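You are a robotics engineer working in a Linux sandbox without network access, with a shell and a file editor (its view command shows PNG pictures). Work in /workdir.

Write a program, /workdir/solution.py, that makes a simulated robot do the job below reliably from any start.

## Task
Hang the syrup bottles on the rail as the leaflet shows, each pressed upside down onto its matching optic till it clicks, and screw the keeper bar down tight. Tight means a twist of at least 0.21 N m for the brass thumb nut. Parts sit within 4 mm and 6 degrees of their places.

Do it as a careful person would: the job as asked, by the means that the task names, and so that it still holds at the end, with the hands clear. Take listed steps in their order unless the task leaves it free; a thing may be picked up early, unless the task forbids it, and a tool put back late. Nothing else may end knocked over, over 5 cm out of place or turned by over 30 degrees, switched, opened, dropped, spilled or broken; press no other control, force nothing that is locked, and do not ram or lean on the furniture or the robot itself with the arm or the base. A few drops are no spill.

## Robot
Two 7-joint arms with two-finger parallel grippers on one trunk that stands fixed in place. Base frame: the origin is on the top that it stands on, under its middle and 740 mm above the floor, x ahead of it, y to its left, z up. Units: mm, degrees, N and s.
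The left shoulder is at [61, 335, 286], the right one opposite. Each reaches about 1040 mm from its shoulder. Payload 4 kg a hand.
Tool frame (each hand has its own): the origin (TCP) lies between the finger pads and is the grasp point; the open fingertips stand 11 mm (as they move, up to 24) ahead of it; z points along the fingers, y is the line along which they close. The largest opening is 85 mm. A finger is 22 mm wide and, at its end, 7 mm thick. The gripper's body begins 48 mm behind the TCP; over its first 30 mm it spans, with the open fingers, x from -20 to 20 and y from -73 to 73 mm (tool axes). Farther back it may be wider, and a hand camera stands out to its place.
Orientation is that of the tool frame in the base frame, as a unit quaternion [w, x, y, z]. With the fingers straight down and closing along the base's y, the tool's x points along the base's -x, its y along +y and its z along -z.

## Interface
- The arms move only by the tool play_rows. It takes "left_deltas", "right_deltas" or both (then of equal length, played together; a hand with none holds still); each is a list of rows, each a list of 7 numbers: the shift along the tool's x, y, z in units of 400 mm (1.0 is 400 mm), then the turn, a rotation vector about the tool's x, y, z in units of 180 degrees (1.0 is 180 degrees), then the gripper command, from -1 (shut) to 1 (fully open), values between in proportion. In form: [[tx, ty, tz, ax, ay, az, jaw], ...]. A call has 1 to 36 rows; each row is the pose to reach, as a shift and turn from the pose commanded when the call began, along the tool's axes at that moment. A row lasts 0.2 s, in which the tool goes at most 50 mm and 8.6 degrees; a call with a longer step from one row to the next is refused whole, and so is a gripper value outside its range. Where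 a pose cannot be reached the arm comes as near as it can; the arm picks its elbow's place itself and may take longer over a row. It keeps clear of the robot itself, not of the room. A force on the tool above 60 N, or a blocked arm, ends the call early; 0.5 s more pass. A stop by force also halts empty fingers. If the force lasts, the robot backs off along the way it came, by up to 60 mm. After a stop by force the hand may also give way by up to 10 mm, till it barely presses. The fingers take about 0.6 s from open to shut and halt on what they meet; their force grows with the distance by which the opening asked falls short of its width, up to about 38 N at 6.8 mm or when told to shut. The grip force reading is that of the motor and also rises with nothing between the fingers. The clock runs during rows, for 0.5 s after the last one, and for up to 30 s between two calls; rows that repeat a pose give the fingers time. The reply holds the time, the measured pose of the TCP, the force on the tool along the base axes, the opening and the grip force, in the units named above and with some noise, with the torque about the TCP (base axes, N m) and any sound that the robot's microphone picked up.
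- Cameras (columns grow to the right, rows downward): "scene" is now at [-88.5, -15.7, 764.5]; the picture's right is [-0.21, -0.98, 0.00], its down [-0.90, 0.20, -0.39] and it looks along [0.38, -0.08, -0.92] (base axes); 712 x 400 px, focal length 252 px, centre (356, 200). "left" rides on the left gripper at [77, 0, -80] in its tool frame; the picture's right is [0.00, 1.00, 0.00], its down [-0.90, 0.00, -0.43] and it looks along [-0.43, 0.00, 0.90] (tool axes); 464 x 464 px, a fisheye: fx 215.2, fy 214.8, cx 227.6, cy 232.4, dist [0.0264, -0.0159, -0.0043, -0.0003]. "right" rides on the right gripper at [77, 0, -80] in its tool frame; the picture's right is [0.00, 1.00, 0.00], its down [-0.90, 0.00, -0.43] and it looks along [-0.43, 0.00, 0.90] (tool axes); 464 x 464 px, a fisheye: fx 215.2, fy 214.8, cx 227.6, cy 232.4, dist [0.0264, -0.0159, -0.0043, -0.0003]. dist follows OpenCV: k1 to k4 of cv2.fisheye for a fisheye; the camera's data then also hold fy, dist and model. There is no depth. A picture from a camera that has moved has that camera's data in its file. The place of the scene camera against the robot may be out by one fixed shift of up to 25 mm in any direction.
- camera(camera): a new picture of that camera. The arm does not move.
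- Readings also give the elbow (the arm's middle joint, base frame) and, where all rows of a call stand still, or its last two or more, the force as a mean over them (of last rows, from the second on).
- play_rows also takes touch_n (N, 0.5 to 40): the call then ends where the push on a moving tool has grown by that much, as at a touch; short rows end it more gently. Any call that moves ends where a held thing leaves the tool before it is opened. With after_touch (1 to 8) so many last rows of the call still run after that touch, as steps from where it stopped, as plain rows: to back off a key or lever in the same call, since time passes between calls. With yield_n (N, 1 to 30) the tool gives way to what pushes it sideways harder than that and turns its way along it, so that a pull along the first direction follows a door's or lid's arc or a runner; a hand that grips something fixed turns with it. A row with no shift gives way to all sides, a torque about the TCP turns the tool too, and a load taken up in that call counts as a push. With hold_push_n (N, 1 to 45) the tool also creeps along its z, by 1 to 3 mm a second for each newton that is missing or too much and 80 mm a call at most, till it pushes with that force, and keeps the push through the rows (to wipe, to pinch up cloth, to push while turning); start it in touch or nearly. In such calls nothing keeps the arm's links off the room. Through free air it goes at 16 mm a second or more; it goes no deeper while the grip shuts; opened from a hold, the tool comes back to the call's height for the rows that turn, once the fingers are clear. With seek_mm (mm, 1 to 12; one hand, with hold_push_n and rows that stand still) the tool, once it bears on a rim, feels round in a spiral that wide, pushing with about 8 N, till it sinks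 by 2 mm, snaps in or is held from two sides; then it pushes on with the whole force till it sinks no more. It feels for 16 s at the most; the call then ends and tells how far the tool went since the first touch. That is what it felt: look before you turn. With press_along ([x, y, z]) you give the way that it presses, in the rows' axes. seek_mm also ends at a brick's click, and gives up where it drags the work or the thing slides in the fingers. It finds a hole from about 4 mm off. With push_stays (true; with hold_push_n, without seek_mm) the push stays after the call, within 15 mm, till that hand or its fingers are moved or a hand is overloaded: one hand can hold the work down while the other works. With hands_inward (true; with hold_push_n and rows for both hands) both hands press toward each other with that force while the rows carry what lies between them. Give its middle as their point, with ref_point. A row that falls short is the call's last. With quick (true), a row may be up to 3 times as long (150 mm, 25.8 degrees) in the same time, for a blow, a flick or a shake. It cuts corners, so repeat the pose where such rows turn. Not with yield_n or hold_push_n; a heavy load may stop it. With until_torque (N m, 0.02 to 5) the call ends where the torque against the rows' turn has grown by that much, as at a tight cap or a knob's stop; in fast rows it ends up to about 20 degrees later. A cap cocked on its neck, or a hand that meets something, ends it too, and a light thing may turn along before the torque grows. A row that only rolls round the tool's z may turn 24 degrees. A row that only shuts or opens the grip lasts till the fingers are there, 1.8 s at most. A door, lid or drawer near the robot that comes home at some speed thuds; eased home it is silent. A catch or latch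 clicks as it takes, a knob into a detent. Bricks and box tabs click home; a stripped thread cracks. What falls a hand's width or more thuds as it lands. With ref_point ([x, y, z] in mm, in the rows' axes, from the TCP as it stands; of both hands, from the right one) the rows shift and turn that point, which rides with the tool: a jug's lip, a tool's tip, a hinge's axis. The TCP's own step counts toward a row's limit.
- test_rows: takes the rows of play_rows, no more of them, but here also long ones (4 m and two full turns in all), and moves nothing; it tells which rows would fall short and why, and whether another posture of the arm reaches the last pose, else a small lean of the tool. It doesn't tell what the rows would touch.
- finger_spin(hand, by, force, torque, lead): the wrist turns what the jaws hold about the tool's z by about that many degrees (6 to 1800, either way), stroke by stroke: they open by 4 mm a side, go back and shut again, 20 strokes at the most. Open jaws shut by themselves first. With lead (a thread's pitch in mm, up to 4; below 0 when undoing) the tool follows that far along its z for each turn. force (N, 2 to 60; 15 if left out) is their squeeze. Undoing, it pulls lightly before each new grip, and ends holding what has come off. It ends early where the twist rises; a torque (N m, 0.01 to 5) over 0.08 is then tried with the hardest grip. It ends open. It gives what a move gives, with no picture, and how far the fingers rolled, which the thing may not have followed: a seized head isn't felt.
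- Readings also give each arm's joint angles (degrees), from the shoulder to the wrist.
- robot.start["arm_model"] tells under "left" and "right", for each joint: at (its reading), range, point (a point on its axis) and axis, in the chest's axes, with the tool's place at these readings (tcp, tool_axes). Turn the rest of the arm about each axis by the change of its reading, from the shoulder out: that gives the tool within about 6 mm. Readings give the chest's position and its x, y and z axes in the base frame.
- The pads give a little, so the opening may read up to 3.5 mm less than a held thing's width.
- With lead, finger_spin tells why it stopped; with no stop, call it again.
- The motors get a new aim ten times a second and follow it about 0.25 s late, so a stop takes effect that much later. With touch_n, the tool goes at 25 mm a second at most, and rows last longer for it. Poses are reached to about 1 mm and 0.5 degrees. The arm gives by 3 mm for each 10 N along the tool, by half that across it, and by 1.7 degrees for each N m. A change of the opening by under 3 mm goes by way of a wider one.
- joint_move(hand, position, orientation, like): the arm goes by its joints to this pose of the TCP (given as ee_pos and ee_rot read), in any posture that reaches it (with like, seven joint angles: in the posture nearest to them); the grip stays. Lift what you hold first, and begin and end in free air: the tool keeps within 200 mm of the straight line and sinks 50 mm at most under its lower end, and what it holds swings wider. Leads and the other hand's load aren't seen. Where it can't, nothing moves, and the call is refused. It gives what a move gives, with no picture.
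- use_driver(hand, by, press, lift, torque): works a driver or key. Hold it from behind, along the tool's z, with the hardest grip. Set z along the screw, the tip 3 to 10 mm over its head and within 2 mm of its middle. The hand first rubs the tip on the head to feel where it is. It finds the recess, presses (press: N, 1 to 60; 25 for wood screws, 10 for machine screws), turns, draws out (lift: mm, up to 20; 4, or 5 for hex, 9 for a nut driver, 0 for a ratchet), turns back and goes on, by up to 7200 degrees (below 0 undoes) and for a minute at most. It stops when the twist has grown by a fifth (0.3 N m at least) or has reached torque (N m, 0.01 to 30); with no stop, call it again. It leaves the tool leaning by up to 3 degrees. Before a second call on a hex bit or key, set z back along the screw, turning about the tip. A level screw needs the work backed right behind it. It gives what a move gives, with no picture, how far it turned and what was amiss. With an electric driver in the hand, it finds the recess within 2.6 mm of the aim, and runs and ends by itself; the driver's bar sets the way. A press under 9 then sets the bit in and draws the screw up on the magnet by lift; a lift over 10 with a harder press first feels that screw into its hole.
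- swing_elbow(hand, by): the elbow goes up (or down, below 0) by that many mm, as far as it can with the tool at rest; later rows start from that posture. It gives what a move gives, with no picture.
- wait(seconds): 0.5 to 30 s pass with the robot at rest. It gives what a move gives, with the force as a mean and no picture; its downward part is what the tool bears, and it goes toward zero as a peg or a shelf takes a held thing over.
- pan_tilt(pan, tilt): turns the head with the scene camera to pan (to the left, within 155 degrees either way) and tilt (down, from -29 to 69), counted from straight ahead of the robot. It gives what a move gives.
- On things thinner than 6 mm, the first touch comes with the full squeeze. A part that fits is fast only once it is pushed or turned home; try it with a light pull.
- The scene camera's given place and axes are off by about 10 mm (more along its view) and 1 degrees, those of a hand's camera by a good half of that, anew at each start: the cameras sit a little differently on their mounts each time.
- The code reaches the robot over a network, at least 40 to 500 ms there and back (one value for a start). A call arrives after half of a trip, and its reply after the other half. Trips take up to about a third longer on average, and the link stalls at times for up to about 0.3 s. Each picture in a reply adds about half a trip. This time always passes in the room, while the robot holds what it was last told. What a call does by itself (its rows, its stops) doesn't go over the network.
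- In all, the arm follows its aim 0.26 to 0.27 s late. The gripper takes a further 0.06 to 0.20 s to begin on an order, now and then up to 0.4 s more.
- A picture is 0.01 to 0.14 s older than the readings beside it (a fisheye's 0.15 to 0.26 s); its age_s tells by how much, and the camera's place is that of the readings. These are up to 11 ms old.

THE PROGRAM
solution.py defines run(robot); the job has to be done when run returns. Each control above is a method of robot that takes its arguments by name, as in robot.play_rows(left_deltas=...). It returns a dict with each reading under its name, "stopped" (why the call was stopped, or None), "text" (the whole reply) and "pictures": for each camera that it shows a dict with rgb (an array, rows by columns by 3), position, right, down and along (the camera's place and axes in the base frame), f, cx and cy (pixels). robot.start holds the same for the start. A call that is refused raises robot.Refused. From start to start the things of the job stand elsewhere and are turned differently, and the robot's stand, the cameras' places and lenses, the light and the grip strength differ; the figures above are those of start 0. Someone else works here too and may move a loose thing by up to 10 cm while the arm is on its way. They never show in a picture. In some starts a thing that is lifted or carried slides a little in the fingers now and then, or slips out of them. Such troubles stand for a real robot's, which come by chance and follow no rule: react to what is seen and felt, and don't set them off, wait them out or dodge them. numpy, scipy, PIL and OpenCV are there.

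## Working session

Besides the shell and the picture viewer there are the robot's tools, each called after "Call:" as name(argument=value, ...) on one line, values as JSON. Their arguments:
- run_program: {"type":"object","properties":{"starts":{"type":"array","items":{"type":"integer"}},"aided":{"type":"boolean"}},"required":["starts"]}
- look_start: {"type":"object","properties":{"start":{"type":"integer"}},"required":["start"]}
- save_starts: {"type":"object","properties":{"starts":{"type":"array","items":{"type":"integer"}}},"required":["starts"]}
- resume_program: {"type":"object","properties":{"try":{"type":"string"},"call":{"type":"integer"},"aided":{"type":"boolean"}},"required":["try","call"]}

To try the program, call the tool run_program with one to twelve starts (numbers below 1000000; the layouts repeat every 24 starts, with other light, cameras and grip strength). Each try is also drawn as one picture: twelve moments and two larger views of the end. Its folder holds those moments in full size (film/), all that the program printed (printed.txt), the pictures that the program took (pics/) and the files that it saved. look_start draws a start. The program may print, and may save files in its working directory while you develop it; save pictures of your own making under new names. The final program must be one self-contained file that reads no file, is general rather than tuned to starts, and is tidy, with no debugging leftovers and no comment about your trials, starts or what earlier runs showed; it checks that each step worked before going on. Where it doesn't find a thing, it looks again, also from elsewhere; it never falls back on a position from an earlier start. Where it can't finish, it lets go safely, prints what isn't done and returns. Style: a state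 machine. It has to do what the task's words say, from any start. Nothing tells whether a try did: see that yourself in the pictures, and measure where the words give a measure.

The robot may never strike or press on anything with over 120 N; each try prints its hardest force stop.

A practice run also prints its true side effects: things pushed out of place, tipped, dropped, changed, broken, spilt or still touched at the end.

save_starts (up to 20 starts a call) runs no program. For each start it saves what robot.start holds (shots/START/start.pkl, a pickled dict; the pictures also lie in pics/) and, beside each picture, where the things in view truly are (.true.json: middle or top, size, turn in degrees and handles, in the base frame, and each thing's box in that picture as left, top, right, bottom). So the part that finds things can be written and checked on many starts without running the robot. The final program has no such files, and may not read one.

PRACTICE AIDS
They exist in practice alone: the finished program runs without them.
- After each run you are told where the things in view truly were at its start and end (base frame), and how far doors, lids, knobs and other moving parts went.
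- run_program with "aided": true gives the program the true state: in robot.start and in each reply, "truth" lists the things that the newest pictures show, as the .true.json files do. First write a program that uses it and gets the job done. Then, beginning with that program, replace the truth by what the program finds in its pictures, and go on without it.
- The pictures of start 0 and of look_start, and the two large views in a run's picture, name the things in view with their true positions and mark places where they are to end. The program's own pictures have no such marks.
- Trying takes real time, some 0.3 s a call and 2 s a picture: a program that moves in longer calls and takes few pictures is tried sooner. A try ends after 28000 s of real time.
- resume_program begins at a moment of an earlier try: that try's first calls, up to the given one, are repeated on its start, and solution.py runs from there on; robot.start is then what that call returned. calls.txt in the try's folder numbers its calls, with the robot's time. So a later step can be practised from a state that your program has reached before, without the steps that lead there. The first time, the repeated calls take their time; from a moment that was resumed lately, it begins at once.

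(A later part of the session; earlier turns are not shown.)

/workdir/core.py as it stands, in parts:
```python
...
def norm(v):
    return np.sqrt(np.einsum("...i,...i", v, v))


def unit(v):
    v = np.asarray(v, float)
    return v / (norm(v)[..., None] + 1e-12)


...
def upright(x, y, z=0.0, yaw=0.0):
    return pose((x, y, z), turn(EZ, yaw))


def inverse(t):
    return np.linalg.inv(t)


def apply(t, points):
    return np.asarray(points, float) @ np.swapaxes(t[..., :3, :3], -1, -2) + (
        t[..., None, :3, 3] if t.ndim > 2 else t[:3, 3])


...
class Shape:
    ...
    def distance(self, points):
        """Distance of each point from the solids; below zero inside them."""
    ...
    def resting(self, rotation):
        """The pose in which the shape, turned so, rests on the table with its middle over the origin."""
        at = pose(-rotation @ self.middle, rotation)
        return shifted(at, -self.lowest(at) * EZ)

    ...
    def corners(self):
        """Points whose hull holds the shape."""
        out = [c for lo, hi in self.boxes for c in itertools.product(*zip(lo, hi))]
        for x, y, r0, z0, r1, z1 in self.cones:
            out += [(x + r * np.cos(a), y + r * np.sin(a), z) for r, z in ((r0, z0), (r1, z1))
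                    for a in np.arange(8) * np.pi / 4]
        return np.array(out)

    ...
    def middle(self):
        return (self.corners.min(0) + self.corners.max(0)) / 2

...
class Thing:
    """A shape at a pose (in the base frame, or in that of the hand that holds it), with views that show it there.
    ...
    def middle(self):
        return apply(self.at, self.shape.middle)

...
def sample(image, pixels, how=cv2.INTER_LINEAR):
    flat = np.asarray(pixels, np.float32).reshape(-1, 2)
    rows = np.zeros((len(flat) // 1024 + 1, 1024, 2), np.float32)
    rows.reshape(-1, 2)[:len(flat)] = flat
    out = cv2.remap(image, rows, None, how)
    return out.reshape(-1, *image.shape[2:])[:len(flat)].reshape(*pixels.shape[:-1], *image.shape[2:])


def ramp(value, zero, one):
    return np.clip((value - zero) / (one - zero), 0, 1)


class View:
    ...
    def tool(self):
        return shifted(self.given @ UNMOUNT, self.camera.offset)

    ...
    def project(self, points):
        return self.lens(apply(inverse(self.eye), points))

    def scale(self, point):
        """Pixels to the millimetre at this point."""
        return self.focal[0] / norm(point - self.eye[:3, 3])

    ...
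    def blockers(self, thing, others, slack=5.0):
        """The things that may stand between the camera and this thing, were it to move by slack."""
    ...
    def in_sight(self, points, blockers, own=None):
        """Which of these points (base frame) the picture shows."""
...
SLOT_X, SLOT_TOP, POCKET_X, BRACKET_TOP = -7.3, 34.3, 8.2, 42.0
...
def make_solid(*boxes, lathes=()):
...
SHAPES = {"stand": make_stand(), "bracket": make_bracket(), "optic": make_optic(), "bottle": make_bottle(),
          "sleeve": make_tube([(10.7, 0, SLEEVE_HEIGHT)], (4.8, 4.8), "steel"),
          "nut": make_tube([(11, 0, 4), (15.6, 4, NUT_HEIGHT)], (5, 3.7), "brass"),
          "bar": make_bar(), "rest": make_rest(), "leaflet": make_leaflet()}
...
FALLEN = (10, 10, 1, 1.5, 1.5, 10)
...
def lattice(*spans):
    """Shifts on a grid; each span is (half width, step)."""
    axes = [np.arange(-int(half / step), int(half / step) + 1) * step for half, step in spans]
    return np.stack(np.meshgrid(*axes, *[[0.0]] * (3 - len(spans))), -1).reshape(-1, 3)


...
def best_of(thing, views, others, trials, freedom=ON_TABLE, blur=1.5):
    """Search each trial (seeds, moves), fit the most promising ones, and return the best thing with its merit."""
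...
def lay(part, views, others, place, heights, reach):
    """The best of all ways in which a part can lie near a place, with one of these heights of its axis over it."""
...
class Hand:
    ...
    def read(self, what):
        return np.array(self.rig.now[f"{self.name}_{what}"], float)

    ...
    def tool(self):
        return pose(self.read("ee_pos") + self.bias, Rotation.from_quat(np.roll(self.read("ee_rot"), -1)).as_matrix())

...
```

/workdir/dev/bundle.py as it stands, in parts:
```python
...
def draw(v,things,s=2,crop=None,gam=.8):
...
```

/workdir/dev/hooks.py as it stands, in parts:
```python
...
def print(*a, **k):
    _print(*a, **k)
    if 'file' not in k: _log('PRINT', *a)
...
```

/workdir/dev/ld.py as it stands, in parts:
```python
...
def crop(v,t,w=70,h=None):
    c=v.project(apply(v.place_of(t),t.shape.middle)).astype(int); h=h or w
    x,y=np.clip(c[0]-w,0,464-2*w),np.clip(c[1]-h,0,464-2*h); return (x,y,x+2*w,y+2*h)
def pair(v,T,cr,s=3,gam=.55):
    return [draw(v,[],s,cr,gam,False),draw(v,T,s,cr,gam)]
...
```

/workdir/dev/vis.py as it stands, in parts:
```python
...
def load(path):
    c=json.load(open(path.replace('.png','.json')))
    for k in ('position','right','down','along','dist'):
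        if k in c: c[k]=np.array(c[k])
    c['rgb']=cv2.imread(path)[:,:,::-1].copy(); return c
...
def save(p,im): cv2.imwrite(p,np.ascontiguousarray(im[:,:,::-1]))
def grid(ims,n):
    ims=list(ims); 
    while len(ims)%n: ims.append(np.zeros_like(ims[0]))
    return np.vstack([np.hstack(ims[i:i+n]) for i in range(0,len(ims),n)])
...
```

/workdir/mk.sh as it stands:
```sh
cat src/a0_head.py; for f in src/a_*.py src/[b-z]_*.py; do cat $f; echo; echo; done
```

```bash
cd /workdir && export OMP_NUM_THREADS=1 OPENBLAS_NUM_THREADS=1; sh mk.sh > core.py; cat src/c_view.py; cat > dev/b1.py <<'E'
from dev.ld import *
import sys
ims=[]
for a in sys.argv[1:]:
    run,n=a.split(':'); v,T,p,d=load(run,int(n))
    tr=[t for t in d['truth'] if 'bracket' in t['name']]
    tr=min(tr,key=lambda t:norm(np.array(t['centre'])-v.tool[:3,3]))
    t=Thing('bracket',SHAPES['bracket'],upright(tr['centre'][0],tr['centre'][1],tr['centre'][2]-21))
    print(a,tr['centre'],tr['yaw'],tr.get('tilt'))
    ims.append(draw(v,[],4,crop(v,t,45),.6,False))
V.save('v/a.png',V.grid(ims,4))
E
python -m dev.b1 028_start80:141 028_start80:145 028_start80:153 028_start80:162 028_start80:391 028_start80:395 028_start80:58 028_start80:420
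```

```text
MOUNT = pose((77.0, 0.0, -80.0), np.array([[0, -0.9024, -0.4308], [1, 0, 0], [0, -0.4308, 0.9024]]))
UNMOUNT = inverse(MOUNT)
COLOURS = ("green", "yellow", "red")


class Thing:
    """A shape at a pose (in the base frame, or in that of the hand that holds it), with views that show it there.

    A held part whose pose is in doubt may hang anyhow within slack mm of the TCP.
    """

    def __init__(self, kind, shape, at, colour=None, hand=None):
        self.kind, self.shape, self.at, self.colour, self.hand = kind, shape, at, colour, hand
        self.views, self.slack = [], 0.0

    def __str__(self):
        return f"{self.colour} {self.kind}" if self.colour else self.kind

    def tone(self, name):
        return self.colour if name == "own" else name

    def moved(self, at):
        return Thing(self.kind, self.shape, at, self.colour, self.hand)

    @property
    def middle(self):
        return apply(self.at, self.shape.middle)

    @property
    def pivot(self):
        """The frame in which its pose is corrected."""
        return np.eye(4) if self.hand else upright(*self.middle, yaw_of(self.at))


class Camera:
    """What is learnt of a hand's camera: how it sits off its mount, how its arm's readings are off, the table's hue."""

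    def __init__(self, hand):
        self.hand, self.mount, self.offset, self.table_hue = hand, np.eye(4), np.zeros(3), -0.28


def sample(image, pixels, how=cv2.INTER_LINEAR):
    flat = np.asarray(pixels, np.float32).reshape(-1, 2)
    rows = np.zeros((len(flat) // 1024 + 1, 1024, 2), np.float32)
    rows.reshape(-1, 2)[:len(flat)] = flat
    out = cv2.remap(image, rows, None, how)
    return out.reshape(-1, *image.shape[2:])[:len(flat)].reshape(*pixels.shape[:-1], *image.shape[2:])


def ramp(value, zero, one):
    return np.clip((value - zero) / (one - zero), 0, 1)


class View:
    """One picture of a hand's camera."""

    def __init__(self, picture, camera, screen):
        self.camera, self.hand, self.screen = camera, camera.hand, screen
        axes = np.column_stack([picture[k] for k in ("right", "down", "along")])
        self.given = pose(picture["position"], Rotation.from_matrix(axes).as_matrix())
        self.focal = np.array([picture["f"], picture["fy"]], float)
        self.centre = np.array([picture["cx"], picture["cy"]], float)
        self.dist = np.array(picture["dist"], float)
        self.rgb = np.array(picture["rgb"], np.uint8)

    @property
    def eye(self):
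        return shifted(self.given @ self.camera.mount, self.camera.offset)

    @property
    def tool(self):
        return shifted(self.given @ UNMOUNT, self.camera.offset)

    def lens(self, p):
        r = np.hypot(p[..., 0], p[..., 1]) + 1e-9
        t = np.minimum(np.arctan2(r, p[..., 2]), 1.4)
        s, k = t * t, self.dist
        bent = t * (1 + s * (k[0] + s * (k[1] + s * (k[2] + s * k[3]))))
        return self.centre + self.focal * p[..., :2] * (bent / r)[..., None]

    def project(self, points):
        return self.lens(apply(inverse(self.eye), points))

    def scale(self, point):
        """Pixels to the millimetre at this point."""
        return self.focal[0] / norm(point - self.eye[:3, 3])

    def inside(self, pixels, border=8):
        size = np.array(self.rgb.shape[1::-1])
        return (norm(pixels - self.centre) < 240 - border) & ((pixels > border) & (pixels < size - border)).all(-1)

    def place_of(self, thing):
        return self.tool @ thing.at if thing.hand else thing.at

    def blockers(self, thing, others, slack=5.0):
        """The things that may stand between the camera and this thing, were it to move by slack."""
        if thing.kind == "pads":
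            return []
        things = [thing] + [t for t in [*others, self.screen] if t is not thing and t.hand in (None, self.hand)]
        toward = np.array([apply(self.place_of(t), t.shape.middle) for t in things]) - self.eye[:3, 3]
        radii, depth = np.array([t.shape.radius + slack * (t is thing) for t in things]), norm(toward)
        cones = np.where(depth > radii, np.degrees(np.arcsin(np.minimum(radii / depth, 1))), 180)
        near = (depth - radii < depth[0] + radii[0]) & (angle_between(toward, toward[0]) < cones + cones[0])
        return [t for t, close in zip(things[1:], near[1:]) if close]

    def in_sight(self, points, blockers, own=None):
        """Which of these points (base frame) the picture shows."""
        eye, seen = self.eye[:3, 3], self.inside(self.project(points))
        for thing in [own] * (own is not None) + blockers:
            if seen.any():
                back = inverse(self.place_of(thing))
                seen[seen] = ~thing.shape.hides(apply(back, points[seen]), apply(back, eye), -0.3 if thing is own else 0.8)
        return seen

    def clear(self, things, floor):
        """One at the pixels that show the plane at this height, zero at the rim and where it is hidden."""
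        size, eye = self.rgb.shape[1::-1], self.eye
        offset = (np.stack(np.meshgrid(*[np.arange(2, n, 4) for n in size]), -1) - self.centre) / self.focal
        rays = np.dstack([unit(offset) * np.sin(norm(offset))[..., None], np.cos(norm(offset))]) @ eye[:3, :3].T
        ground = eye[:3, 3] + rays * (eye[2, 3] - floor) / np.maximum(-rays[..., 2:], 0.1)
        seen = self.in_sight(ground.reshape(-1, 3), [self.screen, *things]).reshape(rays.shape[:2])
        return cv2.resize(cv2.erode(np.float32(seen), None), size)

    def edges(self, thing, blockers, most=400):
        """The thing's edge points in sight (base frame), their pixels and the edges' normals there."""
        at = self.place_of(thing)
        points, tangents = thing.shape.edges(apply(inverse(at), self.eye[:3, 3]))
        every = len(points) // (2 * most) + 1
        points, tangents = apply(at, points[::every]), tangents[::every] @ at[:3, :3].T
        pixels = self.project(points)
        step = self.project(points + 0.2 * tangents) - pixels
        seen = self.in_sight(points, blockers, thing) & (norm(step) > 0.05 * self.scale(points))
        return points[seen], pixels[seen], unit(step[seen][:, ::-1] * [1, -1])

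    @functools.lru_cache(maxsize=18)
    def gradients(self, blur):
        """The colours' slopes along the picture's columns and rows, in 64ths."""
        rgb = np.float32(self.rgb)
        soft = cv2.GaussianBlur(128 * (rgb / 128) ** 1.5 / 1.5, (0, 0), blur)
        level = (cv2.GaussianBlur(rgb.mean(2), (0, 0), 6)[..., None] + 10) / 128
        return [np.int16(np.clip(2 * cv2.Scharr(soft, -1, *d) / level, -3e4, 3e4)) for d in ((1, 0), (0, 1))]

    def slopes(self, pixels, normals, blur=0.7):
        """How fast the colour changes across and along edges with these normals at these pixels."""
        gx, gy = (sample(g, pixels, cv2.INTER_CUBIC if blur < 1 else cv2.INTER_LINEAR) for g in self.gradients(blur))
        nx, ny = np.float32(normals[..., :1] / 64), np.float32(normals[..., 1:] / 64)
        return norm(gx * nx + gy * ny), norm(gy * nx - gx * ny)

    def match(self, pixels, normals, reach):
        """For each edge point, the distance along its normal to the picture's edge, and a weight."""
        steps = np.arange(-reach - 1, reach + 1.01, 0.5)
        at = pixels[:, None] + steps[:, None] * normals[:, None]
        along = normals[:, None, ::-1] * [1, -1]
        c = sum(self.slopes(at + s * along, normals[:, None])[0] for s in (-0.8, 0.8)) / 2
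        mid = c[:, 1:-1]
        peak = (mid >= c[:, :-2]) & (mid > c[:, 2:])
        merit = peak * mid / (mid + 8) * np.exp(-0.5 * (steps[1:-1] / (0.7 * reach)) ** 2)
        i, k = np.arange(len(c)), merit.argmax(1) + 1
        low, top, high = c[i, k - 1], c[i, k], c[i, k + 1]
        offset = steps[k] + 0.25 * (low - high) / np.minimum(low - 2 * top + high, -1e-6)
        weight = (merit.max(1) > 0) * np.clip((top - 1.5) / 6, 0, 1)
        return np.where(weight > 0, offset, 0), weight

    @property
    def hues(self):
        """The logarithms of red and of blue over green."""
        red, green, blue = cv2.GaussianBlur(np.float32(self.rgb) + 8, (0, 0), 0.7).transpose(2, 0, 1)
        return np.log(red / green), np.log(blue / green)

    def tones(self):
        """For each named tone, how far each pixel has it, from 0 to 255."""
        (r, b), grey = self.hues, self.rgb.mean(2, dtype=np.float32)
        level = cv2.GaussianBlur(grey + 4, (0, 0), 0.6)
        light = level / (np.float32(cv2.medianBlur(np.uint8(grey), 61)) + 4)
        tones = {"green": ramp(r, -0.06, -0.25) * ramp(b, 0.02, -0.1),
                 "yellow": ramp(b, -0.33, -0.55) * ramp(r, -0.2, -0.05) * ramp(r, 0.6, 0.45),
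                 "red": ramp(r, 0.25, 0.45) * ramp(b / np.maximum(r, 0.1), -0.9, -0.5),
                 "blue": ramp(b, 0.08, 0.2) * ramp(r, -0.15, -0.35),
                 "dark": ramp(light, 0.8, 0.55)}
        tones["vivid"] = np.max([tones[colour] for colour in COLOURS], axis=0)
        tones["plain"] = 1 - np.maximum(tones["vivid"], tones["blue"])
        tones["grey"] = tones["plain"] * ramp(b - r - self.camera.table_hue, 0.05, 0.15)
        tones["white"] = np.maximum(tones["grey"] * ramp(light, 0.9, 1.08), tones["plain"] * ramp(light, 1.02, 1.1))
        tones["dull"] = 1 - tones["white"]
        tones["steel"] = np.maximum(tones["white"], tones["grey"] * ramp(light, 0.6, 0.8))
        tones["brass"] = np.maximum(tones["yellow"], ramp(light, 1.0, 1.08))
        slope = np.hypot(*[norm(np.float32(g)) for g in self.gradients(0.7)]) / 64
        tones["busy"] = cv2.erode(tones["plain"], None, iterations=2) * ramp(slope, 1.5, 5)
        shiny = np.float32(np.maximum(tones["steel"], tones["brass"]))
        rings = [cv2.circle(np.zeros((2 * n + 1,) * 2, np.uint8), (n, n), n, 1) for n in (3, 4, 5, 7, 9, 12, 16)]
        tones["bore"] = np.max([ramp(level / cv2.erode(level, ring), 0.95, 0.8)
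                                * ramp(cv2.filter2D(shiny, -1, ring / ring.sum()), 0.2, 0.6) for ring in rings], axis=0)
        return {name: np.uint8(255 * tone) for name, tone in tones.items()}

    def tone(self, name, pixels):
        return sample(self.tones[name], pixels) / 255

    def support(self, thing, blockers, moves, blur):
        """Evidence for the thing after each move: sums and counts, of its edges and of its patches."""
        at = self.place_of(thing)
        moves = (moves @ self.tool[:3, :3].T if thing.hand else moves)[:, None]
        weight = min(self.scale(apply(at, thing.shape.middle)), 1.0) ** 2
        sums, counts = np.zeros((2, len(moves))), np.zeros((2, 1))
        points, _, normals = self.edges(thing, blockers, most=400 if len(moves) == 1 else 120)
        across, along = self.slopes(self.project(points + moves), normals, blur)
        edge = np.maximum(across - along, 0)
        sums[0], counts[0] = (edge / (edge + 4 / blur)).sum(1), max(len(points), 60 * bool(thing.hand))
        if len(thing.shape.patches):
            points, tones = apply(at, thing.shape.patches), np.array(thing.shape.tones)
            seen = self.in_sight(points, blockers, thing)
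            for tone in set(tones[seen]):
                pixels = self.project(points[seen & (tones == tone)] + moves)
                sums[1] += self.tone(thing.tone(tone), pixels).sum(1)
            counts[1] = seen.sum()
        return weight * sums, weight * counts
028_start80:141 [281.0, -759.0, 21.0] 91.0 180
028_start80:145 [281.0, -759.0, 21.0] 91.0 180
028_start80:153 [281.0, -759.0, 21.0] 91.0 180
028_start80:162 [157.0, -328.0, 124.0] 91.0 180
028_start80:391 [280.0, -761.0, 21.0] -60.0 0
028_start80:395 [280.0, -761.0, 21.0] -60.0 0
028_start80:58 [269.0, -186.0, 21.0] 104.0 0
028_start80:420 [340.0, -619.0, 21.0] 90.0 0
```

View /workdir/v/a.png

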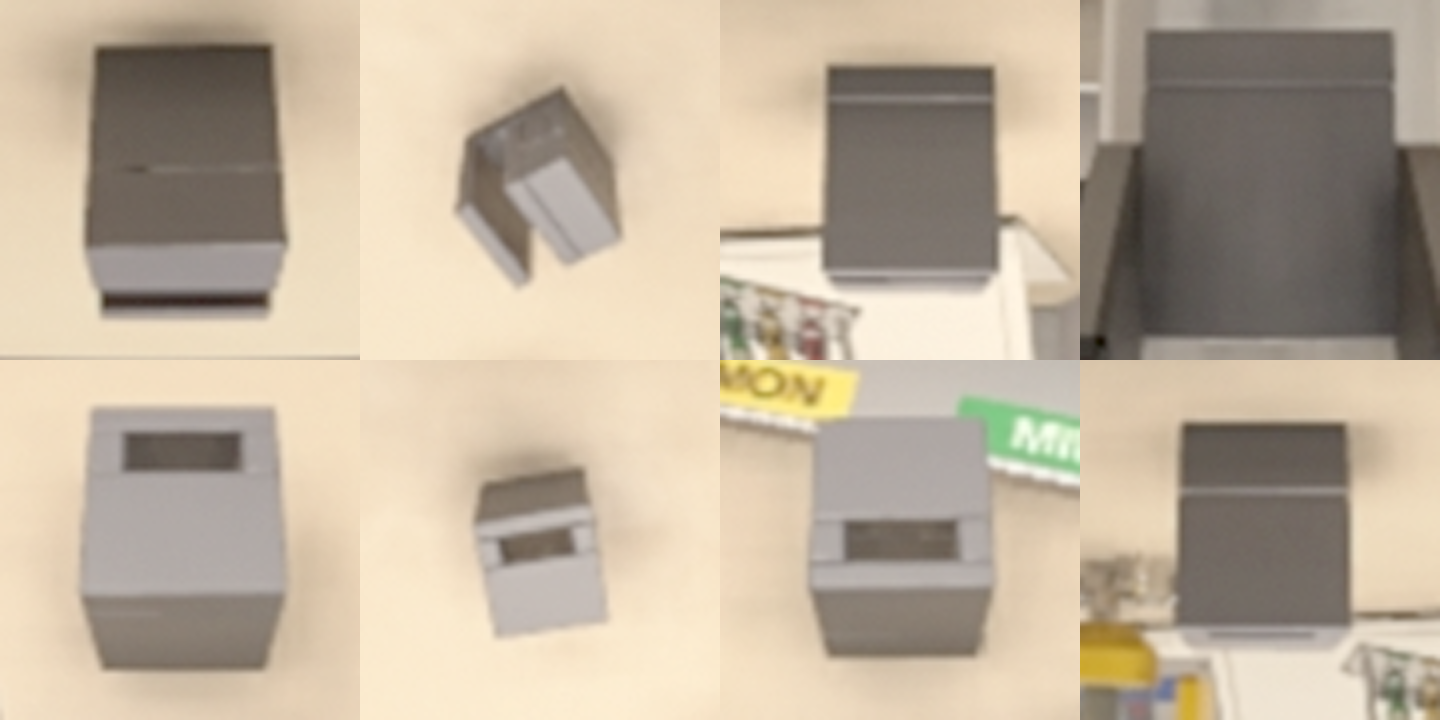

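```bash
cd /workdir && cat src/b_shape.py src/a_math.py; cat dev/dv.py; grep -h "pic " runs/028_*/log.txt | head -0; for r in runs/028_*; do echo $r; grep -B0 -E "find bracket|follow_part bracket|pic " $r/log.txt | grep -A1 -E ", (90|180), \[0.0, (3|4)" | grep "pic " | awk '{print $1}' | tr '\n' ' '; echo; done
```

```text
class Shape:
    """Boxes and turned solids, with the edges and the patches of colour that a camera can see on them."""

    def __init__(self, spacing=2.0):
        self.spacing = spacing
        self.boxes, self.cones, self.outlines = [], [], []
        self.points, self.tangents = np.zeros((0, 3)), np.zeros((0, 3))
        self.patches, self.tones = [], []

    def _count(self, length):
        return max(2, int(length / self.spacing))

    def _add(self, points, tangents):
        self.points = np.vstack([self.points, points])
        self.tangents = np.vstack([self.tangents, np.broadcast_to(tangents, points.shape)])

    def line(self, a, b):
        a, b = np.array(a, float), np.array(b, float)
        n = self._count(norm(b - a))
        self._add(a + (b - a) * ((np.arange(n) + 1) / (n + 1))[:, None], unit(b - a))

    def loop(self, *corners):
        for a, b in zip(corners, corners[1:] + corners[:1]):
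            self.line(a, b)

    def ring(self, radius, z, at=(0, 0), arc=(-180, 180)):
        n = max(8, self._count(radius * np.radians(arc[1] - arc[0])))
        a = np.radians(arc[0] + (arc[1] - arc[0]) * (np.arange(n) + 0.5) / n)
        c, s = np.cos(a), np.sin(a)
        self._add(np.column_stack([at[0] + radius * c, at[1] + radius * s, np.full(n, z)]),
                  np.column_stack([-s, c, 0 * c]))

    def box(self, x, y, z, edges="xyz"):
        lo, hi = np.array([sorted(x), sorted(y), sorted(z)], float).T
        self.boxes.append((lo, hi))
        for axis in ("xyz".index(e) for e in edges):
            for corner in itertools.product(*[(lo[i],) if i == axis else (lo[i], hi[i]) for i in range(3)]):
                self.line(corner, corner + np.eye(3)[axis] * (hi - lo))

    def lathe(self, profile, at=(0, 0), outline=True):
        """A solid turned about an upright axis; profile lists (radius, height) upward."""
        for (r0, z0), (r1, z1) in zip(profile, profile[1:]):
            self.cones.append((*at, r0, z0, r1, z1))
            if outline:
                n = self._count(np.hypot(r1 - r0, z1 - z0))
                for s in (np.arange(n) + 1) / (n + 1):
                    self.outlines.append((*at, r0 + (r1 - r0) * s, z0 + (z1 - z0) * s, (r1 - r0) / (z1 - z0)))

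    def paint(self, tone, xs, ys, zs):
        for point in itertools.product(xs, ys, zs):
            self.patches.append(point)
            self.tones.append(tone)

    def paint_round(self, tone, radius, zs, angles=range(0, 360, 30)):
        for a in np.radians(angles):
            self.paint(tone, [radius * np.cos(a)], [radius * np.sin(a)], zs)

    def edges(self, eye):
        """Edge points and their tangents, with the outlines as seen from eye (own frame)."""
        if not self.outlines:
            return self.points, self.tangents
        x, y, r, z, slope = np.tile(np.array(self.outlines), (2, 1)).T
        cosine = (r + slope * (eye[2] - z)) / (np.hypot(eye[0] - x, eye[1] - y) + 1e-9)
        side = np.repeat([1, -1], len(self.outlines))
        a = np.arctan2(eye[1] - y, eye[0] - x) + side * np.arccos(np.clip(cosine, -1, 1))
        c, s, shown = np.cos(a), np.sin(a), np.abs(cosine) < 0.9
        return (np.vstack([self.points, np.column_stack([x + r * c, y + r * s, z])[shown]]),
                np.vstack([self.tangents, unit(np.column_stack([slope * c, slope * s, 1 + 0 * c]))[shown]]))

    def hides(self, points, eye, grow=-0.3):
        """Whether the solids, grown by so much, stand between each point and the eye."""
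        ray = (eye - points)[:, None]
        ray = np.where(np.abs(ray) < 1e-6, 1e-6, ray)
        start = points[:, None]
        hidden = np.zeros(len(points), bool)
        if self.boxes:
            lo, hi = np.array(self.boxes).transpose(1, 0, 2)
            a, b = (lo - grow - start) / ray, (hi + grow - start) / ray
            hidden |= (np.maximum(np.minimum(a, b).max(2), 0) < np.minimum(np.maximum(a, b).min(2), 1)).any(1)
        if self.cones:
            x, y, r0, z0, r1, z1 = np.array(self.cones).T
            a, b = (z0 - grow - start[..., 2]) / ray[..., 2], (z1 + grow - start[..., 2]) / ray[..., 2]
            near, far = np.maximum(np.minimum(a, b), 0), np.minimum(np.maximum(a, b), 1)
            slope = (r1 - r0) / (z1 - z0)
            px, py, pr = start[..., 0] - x, start[..., 1] - y, r0 + grow + slope * (start[..., 2] - z0)
            dx, dy, dr = ray[..., 0], ray[..., 1], slope * ray[..., 2]
            qa, qb, qc = dx ** 2 + dy ** 2 - dr ** 2, px * dx + py * dy - pr * dr, px ** 2 + py ** 2 - pr ** 2
            best = np.clip(-qb / np.where(np.abs(qa) < 1e-9, 1e-9, qa), near, far)
            least = np.min([qa * t * t + 2 * qb * t + qc for t in (near, far, best)], axis=0)
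            hidden |= ((least < 0) & (near < far)).any(1)
        return hidden

    def distance(self, points):
        """Distance of each point from the solids; below zero inside them."""
        gaps = []
        if self.boxes:
            lo, hi = np.array(self.boxes).transpose(1, 0, 2)
            d = np.maximum(lo - points[:, None], points[:, None] - hi)
            gaps.append(norm(np.maximum(d, 0)) + np.minimum(d.max(2), 0))
        if self.cones:
            x, y, r0, z0, r1, z1 = np.array(self.cones).T
            z = points[:, 2:]
            radius = r0 + (r1 - r0) * np.clip((z - z0) / (z1 - z0), 0, 1)
            out, up = np.hypot(points[:, :1] - x, points[:, 1:2] - y) - radius, np.maximum(z0 - z, z - z1)
            gaps.append(np.hypot(np.maximum(out, 0), np.maximum(up, 0)) + np.minimum(np.maximum(out, up), 0))
        return np.hstack(gaps).min(1)

    def lowest(self, at):
        """The height of the shape's lowest point at this pose."""
        up, lean = at[2, :3], np.hypot(*at[2, :2])
        heights = [np.minimum(lo * up, hi * up).sum() for lo, hi in self.boxes]
        heights += [up @ (x, y, z) - r * lean for x, y, *ends in self.cones for r, z in (ends[:2], ends[2:])]
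        return at[2, 3] + min(heights)

    def resting(self, rotation):
        """The pose in which the shape, turned so, rests on the table with its middle over the origin."""
        at = pose(-rotation @ self.middle, rotation)
        return shifted(at, -self.lowest(at) * EZ)

    def corners(self):
        """Points whose hull holds the shape."""
        out = [c for lo, hi in self.boxes for c in itertools.product(*zip(lo, hi))]
        for x, y, r0, z0, r1, z1 in self.cones:
            out += [(x + r * np.cos(a), y + r * np.sin(a), z) for r, z in ((r0, z0), (r1, z1))
                    for a in np.arange(8) * np.pi / 4]
        return np.array(out)

    def middle(self):
        return (self.corners.min(0) + self.corners.max(0)) / 2

    def radius(self):
        return norm(self.corners - self.middle).max() + 2
EX, EY, EZ = np.eye(3)
HANDS = ("left", "right")


def norm(v):
    return np.sqrt(np.einsum("...i,...i", v, v))


def unit(v):
    v = np.asarray(v, float)
    return v / (norm(v)[..., None] + 1e-12)


def wrap(angle, period=360.0):
    return (angle + period / 2) % period - period / 2


def turn(axis, degrees):
    """Rotation matrices about one unit axis, for one angle or an array of them."""
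    k = np.array([[0, -axis[2], axis[1]], [axis[2], 0, -axis[0]], [-axis[1], axis[0], 0]])
    a = np.radians(np.asarray(degrees, float))[..., None, None]
    return np.eye(3) + np.sin(a) * k + (1 - np.cos(a)) * (k @ k)


def pose(position=(0, 0, 0), rotation=np.eye(3)):
    position, rotation = np.asarray(position, float), np.asarray(rotation, float)
    out = np.zeros(np.broadcast_shapes(position.shape[:-1], rotation.shape[:-2]) + (4, 4))
    out[..., :3, :3], out[..., :3, 3], out[..., 3, 3] = rotation, position, 1
    return out


def upright(x, y, z=0.0, yaw=0.0):
    return pose((x, y, z), turn(EZ, yaw))


def inverse(t):
    return np.linalg.inv(t)


def apply(t, points):
    return np.asarray(points, float) @ np.swapaxes(t[..., :3, :3], -1, -2) + (
        t[..., None, :3, 3] if t.ndim > 2 else t[:3, 3])


def shifted(t, by):
    out = np.array(t)
    out[..., :3, 3] += by
    return out


def twist(v):
    """The pose that shifts by v[:3] (mm) and turns by the rotation vector v[3:] (degrees)."""
    return pose(v[:3], Rotation.from_rotvec(v[3:], degrees=True).as_matrix())


def untwist(t):
    return np.r_[t[:3, 3], Rotation.from_matrix(t[:3, :3]).as_rotvec(degrees=True)]


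def between(a, b, share):
    """The pose that lies this share of the straight way from a to b."""
    return a @ twist(untwist(inverse(a) @ b) * share)


def yaw_of(t):
    return float(np.degrees(np.arctan2(t[1, 0], t[0, 0])))


def angle_between(a, b):
    return np.degrees(np.arccos(np.clip(np.sum(unit(a) * unit(b), axis=-1), -1, 1)))
from core import *
import dev.vis as V, glob, json, time, pickle
np.set_printoptions(suppress=True,precision=2,linewidth=170)
def cams(): return {h:Camera(h) for h in HANDS}
def lv(p,C,w=85.3):
    h='left' if 'left' in p else 'right'
    return View(V.load(p),C[h],gripper(h,w))
def draw(v,things,s=2,crop=None,gam=.8,pads=True):
    im=(255*(v.rgb/255)**gam).astype(np.uint8); x0,y0,x1,y1=crop or (0,0,464,464)
    im=np.ascontiguousarray(V.up(im[y0:y1,x0:x1],s))
    for t in list(things):
        if t.hand not in (None,v.hand) or not len(t.shape.points): continue
        _,px,_=v.edges(t,v.blockers(t,things),2000)
        for p in (px-[x0,y0]+.5)*s-.5:
            cv2.circle(im,(int(round(p[0]*16)),int(round(p[1]*16))),int(4+4*min(s,2)),(0,255,255) if t.kind!='gripper' else (255,0,255),-1,cv2.LINE_AA,4)
    return im
runs/028_start5
#50 #54 #59 #72 #76 #84 #227 #242 #247 #255 #260 
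runs/028_start6
#160 #169 
runs/028_start7
#76 #79 #83 #89 #104 #109 #117 
runs/028_start75

runs/028_start76

runs/028_start80
#75 #81 #86 #91 #103 #106 #109 #115 #141 #145 #153 #227 #286 #291 #297 #339 #349 #366 #371 #375 
runs/028_start84
#71 #74 #82 #87 
```

```bash
cd /workdir && export OMP_NUM_THREADS=1 OPENBLAS_NUM_THREADS=1; cat > dev/b2.py <<'E'
from dev.ld import *
import sys
G={'028_start5':[(50,54,59),(72,76,84,98,227),(242,247,255,260),(275,279)],'028_start6':[(160,169)],'028_start7':[(76,79,83,89),(104,109,117)],
'028_start80':[(75,81,86,91),(103,106,109,115),(141,145,153),(227,232),(286,291,297),(339,345,349),(366,371,375),(391,395),(49,53,58)],'028_start84':[(71,74,82,87)]}
S=SHAPES['bracket']; CUBE=Rotation.create_group('O').as_matrix()
def groups():
    for run,gs in G.items():
        for g in gs:
            L=[load(run,n) for n in g]; views=[l[0] for l in L]
            tr=[[t for t in l[3]['truth'] if 'bracket' in t['name']] for l in L]
            c=[t for t in tr[0] if t.get('tilt',0)>20 and t['centre'][2]<30] or [min(tr[-1],key=lambda t:norm(np.array(t['centre'])-views[-1].tool[:3,3]))]
            t=c[0]; others=[x for x in L[0][1] if not x.hand and not (x.kind=='bracket' and norm(x.middle-t['centre'])<30)]
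            yield run,g,views,others,t
if __name__=='__main__':
    out=[]
    for run,g,views,others,t in groups():
        t0=time.time(); R=[]
        for r in CUBE:
            seed=upright(*t['centre'][:2],0,t['yaw'])@S.resting(r)
            f,m=best_of(Thing('bracket',S,seed),views,others,[([seed],lattice((2,1),(2,1)))],FALLEN); R.append((f.at,m))
        out.append((run,g,R)); print(run,g,t['centre'],t['yaw'],t.get('tilt'),t['foot_top_z'],'%.1fs'%(time.time()-t0),np.sort([m for _,m in R])[::-1][:5])
    pickle.dump(out,open('dev/scenes/b2.pkl','wb'))
E
python -m dev.b2
```

```text
028_start5 (50, 54, 59) [303.0, -213.0, 17.0] 21.0 90 [0.0, 34.0] 1.9s [0.55 0.53 0.52 0.5  0.5 ]
028_start5 (72, 76, 84, 98, 227) [230.0, -7.0, 17.0] 131.0 90 [0.0, 34.0] 2.8s [0.58 0.54 0.52 0.51 0.48]
028_start5 (242, 247, 255, 260) [299.0, 20.0, 17.0] -108.0 90 [0.0, 34.0] 2.0s [0.39 0.38 0.38 0.37 0.37]
028_start5 (275, 279) [301.0, 19.0, 21.0] 120.0 0 [0.0, 42.0] 0.9s [0.77 0.56 0.55 0.54 0.52]
028_start6 (160, 169) [317.0, -241.0, 18.0] 14.0 90 [0.0, 37.0] 1.1s [0.68 0.67 0.64 0.64 0.57]
028_start7 (76, 79, 83, 89) [385.0, -534.0, 17.0] 88.0 90 [0.0, 34.0] 1.9s [0.55 0.55 0.53 0.51 0.5 ]
028_start7 (104, 109, 117) [360.0, -661.0, 17.0] 18.0 90 [0.0, 34.0] 1.3s [0.45 0.43 0.4  0.4  0.39]
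028_start80 (75, 81, 86, 91) [329.0, -252.0, 17.0] -126.0 90 [0.0, 34.0] 2.1s [0.6  0.54 0.52 0.52 0.51]
028_start80 (103, 106, 109, 115) [357.0, -268.0, 18.0] -168.0 90 [0.0, 37.0] 2.2s [0.68 0.66 0.65 0.65 0.58]
028_start80 (141, 145, 153) [281.0, -759.0, 21.0] 91.0 180 [0.0, 42.0] 1.3s [0.7  0.68 0.57 0.56 0.53]
028_start80 (227, 232) [380.0, -561.0, 21.0] -31.0 180 [0.0, 42.0] 1.2s [0.59 0.57 0.56 0.52 0.49]
028_start80 (286, 291, 297) [263.0, 29.0, 21.0] 30.0 180 [0.0, 42.0] 1.5s [0.69 0.61 0.59 0.59 0.55]
028_start80 (339, 345, 349) [403.0, -600.0, 18.0] -150.0 90 [0.0, 37.0] 1.4s [0.74 0.72 0.67 0.63 0.6 ]
028_start80 (366, 371, 375) [279.0, -760.0, 18.0] -31.0 90 [0.0, 37.0] 1.3s [0.66 0.65 0.62 0.58 0.52]
028_start80 (391, 395) [280.0, -761.0, 21.0] -60.0 0 [0.0, 42.0] 0.9s [0.78 0.59 0.58 0.56 0.54]
028_start80 (49, 53, 58) [269.0, -186.0, 21.0] 104.0 0 [0.0, 42.0] 1.7s [0.73 0.53 0.51 0.49 0.48]
028_start84 (71, 74, 82, 87) [331.0, -329.0, 18.0] -22.0 90 [0.0, 37.0] 2.3s [0.36 0.33 0.32 0.31 0.31]
```

```bash
cd /workdir && export OMP_NUM_THREADS=1 OPENBLAS_NUM_THREADS=1; python - <<'E'
s=open('dev/b2.py').read()
s=s.replace("""        for r in CUBE:
            seed=upright(*t['centre'][:2],0,t['yaw'])@S.resting(r)""","""        f0,_=lay(Thing('bracket',S,np.eye(4)),views,others,np.array(t['centre']),(21,),3)
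        for r in CUBE:
            seed=upright(*f0.middle[:2])@S.resting(f0.at[:3,:3]@r)""")
open('dev/b2.py','w').write(s)
E
python -m dev.b2; cat > dev/b3.py <<'E'
from dev.b2 import *
LO,HI=S.corners.min(0),S.corners.max(0)
HOLL=make_solid(((SLOT_X-5.45,SLOT_X+5.45),(-30,30),(-10,SLOT_TOP)),((POCKET_X-4.5,POCKET_X+4.5),(-10.5,10.5),(30,52)))
def faces(b,views,others,lo=0.04,hi=0.16):
    tot=wt=0
    for view,axis in itertools.product(views,range(3)):
        eye=apply(inverse(b.at),view.eye[:3,3])
        pts=S.middle+lattice(*[(0 if i==axis else (HI-LO)[i]/2-2,1.5) for i in range(3)])
        pts[:,axis]=(HI if eye[axis]>S.middle[axis] else LO)[axis]
        d=HOLL.distance(pts); pts,op=pts[abs(d)>1.2],d[abs(d)>1.2]<0
        facing=unit(eye-pts.mean(0))[axis]*np.sign(eye[axis]-S.middle[axis])
        P=apply(b.at,pts); seen=view.in_sight(P,view.blockers(b,others))
        if facing<0.15 or (seen&~op).sum()<20: continue
        c=np.log(sample(np.float32(view.rgb)+8,view.project(P[seen]))); op=op[seen]
        odd=ramp(np.abs(c-np.median(c[~op],axis=0)).max(1),lo,hi)
        w=facing*min(view.scale(b.middle),1.5)**2
        tot+=w*np.abs(odd-op).sum(); wt+=w*len(op)
    return tot/(wt+1e-9)
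if __name__=='__main__':
    D=pickle.load(open('dev/scenes/b2.pkl','rb')); ims=[]
    for (run,g,views,others,t),(_,_,R) in zip(groups(),D):
        B=[Thing('bracket',S,at) for at,_ in R]; m=np.array([x for _,x in R]); f=np.array([faces(b,views,others) for b in B])
        o=np.argsort(f-m); print(run,g,t.get('tilt'),'idx',o[:4],'m',m[o[:4]],'f',f[o[:4]],'z',B[o[0]].at[2,2].round(1),'best by m',m.argmax(),'by f',f.argmin())
        b=B[o[0]]
        for v in views[-2:]:
            w=int(36*v.scale(b.middle)); ims+=[cv2.resize(x,(180,180)) for x in pair(v,[b],crop(v,b,w),3,.6)]
    V.save('v/a.png',V.grid(ims,8))
E
python -m dev.b3
```

```text
028_start5 (50, 54, 59) [303.0, -213.0, 17.0] 21.0 90 [0.0, 34.0] 2.7s [0.66 0.62 0.55 0.54 0.53]
028_start5 (72, 76, 84, 98, 227) [230.0, -7.0, 17.0] 131.0 90 [0.0, 34.0] 4.1s [0.58 0.54 0.52 0.52 0.5 ]
028_start5 (242, 247, 255, 260) [299.0, 20.0, 17.0] -108.0 90 [0.0, 34.0] 2.5s [0.68 0.62 0.57 0.54 0.52]
028_start5 (275, 279) [301.0, 19.0, 21.0] 120.0 0 [0.0, 42.0] 1.4s [0.77 0.56 0.53 0.53 0.52]
028_start6 (160, 169) [317.0, -241.0, 18.0] 14.0 90 [0.0, 37.0] 1.8s [0.68 0.66 0.64 0.6  0.6 ]
028_start7 (76, 79, 83, 89) [385.0, -534.0, 17.0] 88.0 90 [0.0, 34.0] 2.4s [0.72 0.65 0.55 0.54 0.53]
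028_start7 (104, 109, 117) [360.0, -661.0, 17.0] 18.0 90 [0.0, 34.0] 1.7s [0.66 0.59 0.58 0.57 0.55]
028_start80 (75, 81, 86, 91) [329.0, -252.0, 17.0] -126.0 90 [0.0, 34.0] 3.1s [0.61 0.56 0.56 0.54 0.54]
028_start80 (103, 106, 109, 115) [357.0, -268.0, 18.0] -168.0 90 [0.0, 37.0] 3.0s [0.68 0.66 0.65 0.65 0.58]
028_start80 (141, 145, 153) [281.0, -759.0, 21.0] 91.0 180 [0.0, 42.0] 1.8s [0.7  0.68 0.56 0.56 0.52]
028_start80 (227, 232) [380.0, -561.0, 21.0] -31.0 180 [0.0, 42.0] 2.2s [0.59 0.57 0.54 0.51 0.5 ]
028_start80 (286, 291, 297) [263.0, 29.0, 21.0] 30.0 180 [0.0, 42.0] 2.3s [0.69 0.6  0.59 0.58 0.56]
028_start80 (339, 345, 349) [403.0, -600.0, 18.0] -150.0 90 [0.0, 37.0] 2.0s [0.74 0.72 0.67 0.63 0.6 ]
028_start80 (366, 371, 375) [279.0, -760.0, 18.0] -31.0 90 [0.0, 37.0] 1.8s [0.66 0.65 0.62 0.58 0.49]
028_start80 (391, 395) [280.0, -761.0, 21.0] -60.0 0 [0.0, 42.0] 1.4s [0.78 0.58 0.58 0.56 0.54]
028_start80 (49, 53, 58) [269.0, -186.0, 21.0] 104.0 0 [0.0, 42.0] 2.5s [0.73 0.53 0.5  0.49 0.48]
028_start84 (71, 74, 82, 87) [331.0, -329.0, 18.0] -22.0 90 [0.0, 37.0] 3.3s [0.36 0.33 0.32 0.31 0.31]
028_start5 (50, 54, 59) 90 idx [ 3  0 22 15] m [0.66 0.62 0.54 0.55] f [0.31 0.35 0.44 0.45] z 0.0 best by m 3 by f 3
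028_start5 (72, 76, 84, 98, 227) 90 idx [ 3 17  0 19] m [0.58 0.54 0.52 0.52] f [0.24 0.31 0.32 0.43] z 0.0 best by m 3 by f 3
028_start5 (242, 247, 255, 260) 90 idx [ 3  0 17 19] m [0.68 0.62 0.57 0.47] f [0.26 0.36 0.35 0.43] z 0.0 best by m 3 by f 3
028_start5 (275, 279) 0 idx [ 3  0 17 19] m [0.77 0.56 0.5  0.49] f [0.25 0.44 0.42 0.42] z 1.0 best by m 3 by f 3
028_start6 (160, 169) 90 idx [2 3 0 1] m [0.68 0.66 0.64 0.6 ] f [0.12 0.16 0.15 0.13] z 0.0 best by m 2 by f 2
028_start7 (76, 79, 83, 89) 90 idx [ 3  0 17  4] m [0.72 0.65 0.55 0.49] f [0.3  0.37 0.44 0.44] z 0.0 best by m 3 by f 3
028_start7 (104, 109, 117) 90 idx [ 3  0 17 14] m [0.66 0.59 0.57 0.58] f [0.2  0.31 0.32 0.49] z 0.0 best by m 3 by f 3
028_start80 (75, 81, 86, 91) 90 idx [ 3  0 12 18] m [0.61 0.56 0.56 0.48] f [0.22 0.3  0.35 0.4 ] z 0.0 best by m 3 by f 3
028_start80 (103, 106, 109, 115) 90 idx [0 3 2 1] m [0.65 0.68 0.66 0.65] f [0.12 0.17 0.16 0.17] z -0.0 best by m 3 by f 0
028_start80 (141, 145, 153) 180 idx [ 1  3 11 21] m [0.68 0.7  0.49 0.51] f [0.38 0.42 0.38 0.42] z -1.0 best by m 3 by f 1
028_start80 (227, 232) 180 idx [ 1  3 18 19] m [0.57 0.59 0.54 0.46] f [0.21 0.37 0.33 0.32] z -1.0 best by m 3 by f 1
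028_start80 (286, 291, 297) 180 idx [ 3  1 21 13] m [0.69 0.6  0.59 0.58] f [0.1  0.26 0.46 0.45] z -1.0 best by m 3 by f 3
028_start80 (339, 345, 349) 90 idx [1 3 2 0] m [0.72 0.74 0.63 0.67] f [0.27 0.34 0.24 0.32] z -0.0 best by m 3 by f 2
028_start80 (366, 371, 375) 90 idx [3 1 0 2] m [0.66 0.65 0.62 0.58] f [0.16 0.24 0.25 0.32] z 0.0 best by m 3 by f 3
028_start80 (391, 395) 0 idx [ 3  1 21 13] m [0.78 0.58 0.58 0.54] f [0.11 0.18 0.28 0.33] z 1.0 best by m 3 by f 3
028_start80 (49, 53, 58) 0 idx [ 3  1 18 13] m [0.73 0.53 0.45 0.5 ] f [0.12 0.19 0.25 0.32] z 1.0 best by m 3 by f 3
028_start84 (71, 74, 82, 87) 90 idx [2 3 0 1] m [0.33 0.36 0.3  0.32] f [0.3  0.35 0.29 0.36] z -0.0 best by m 3 by f 0
```

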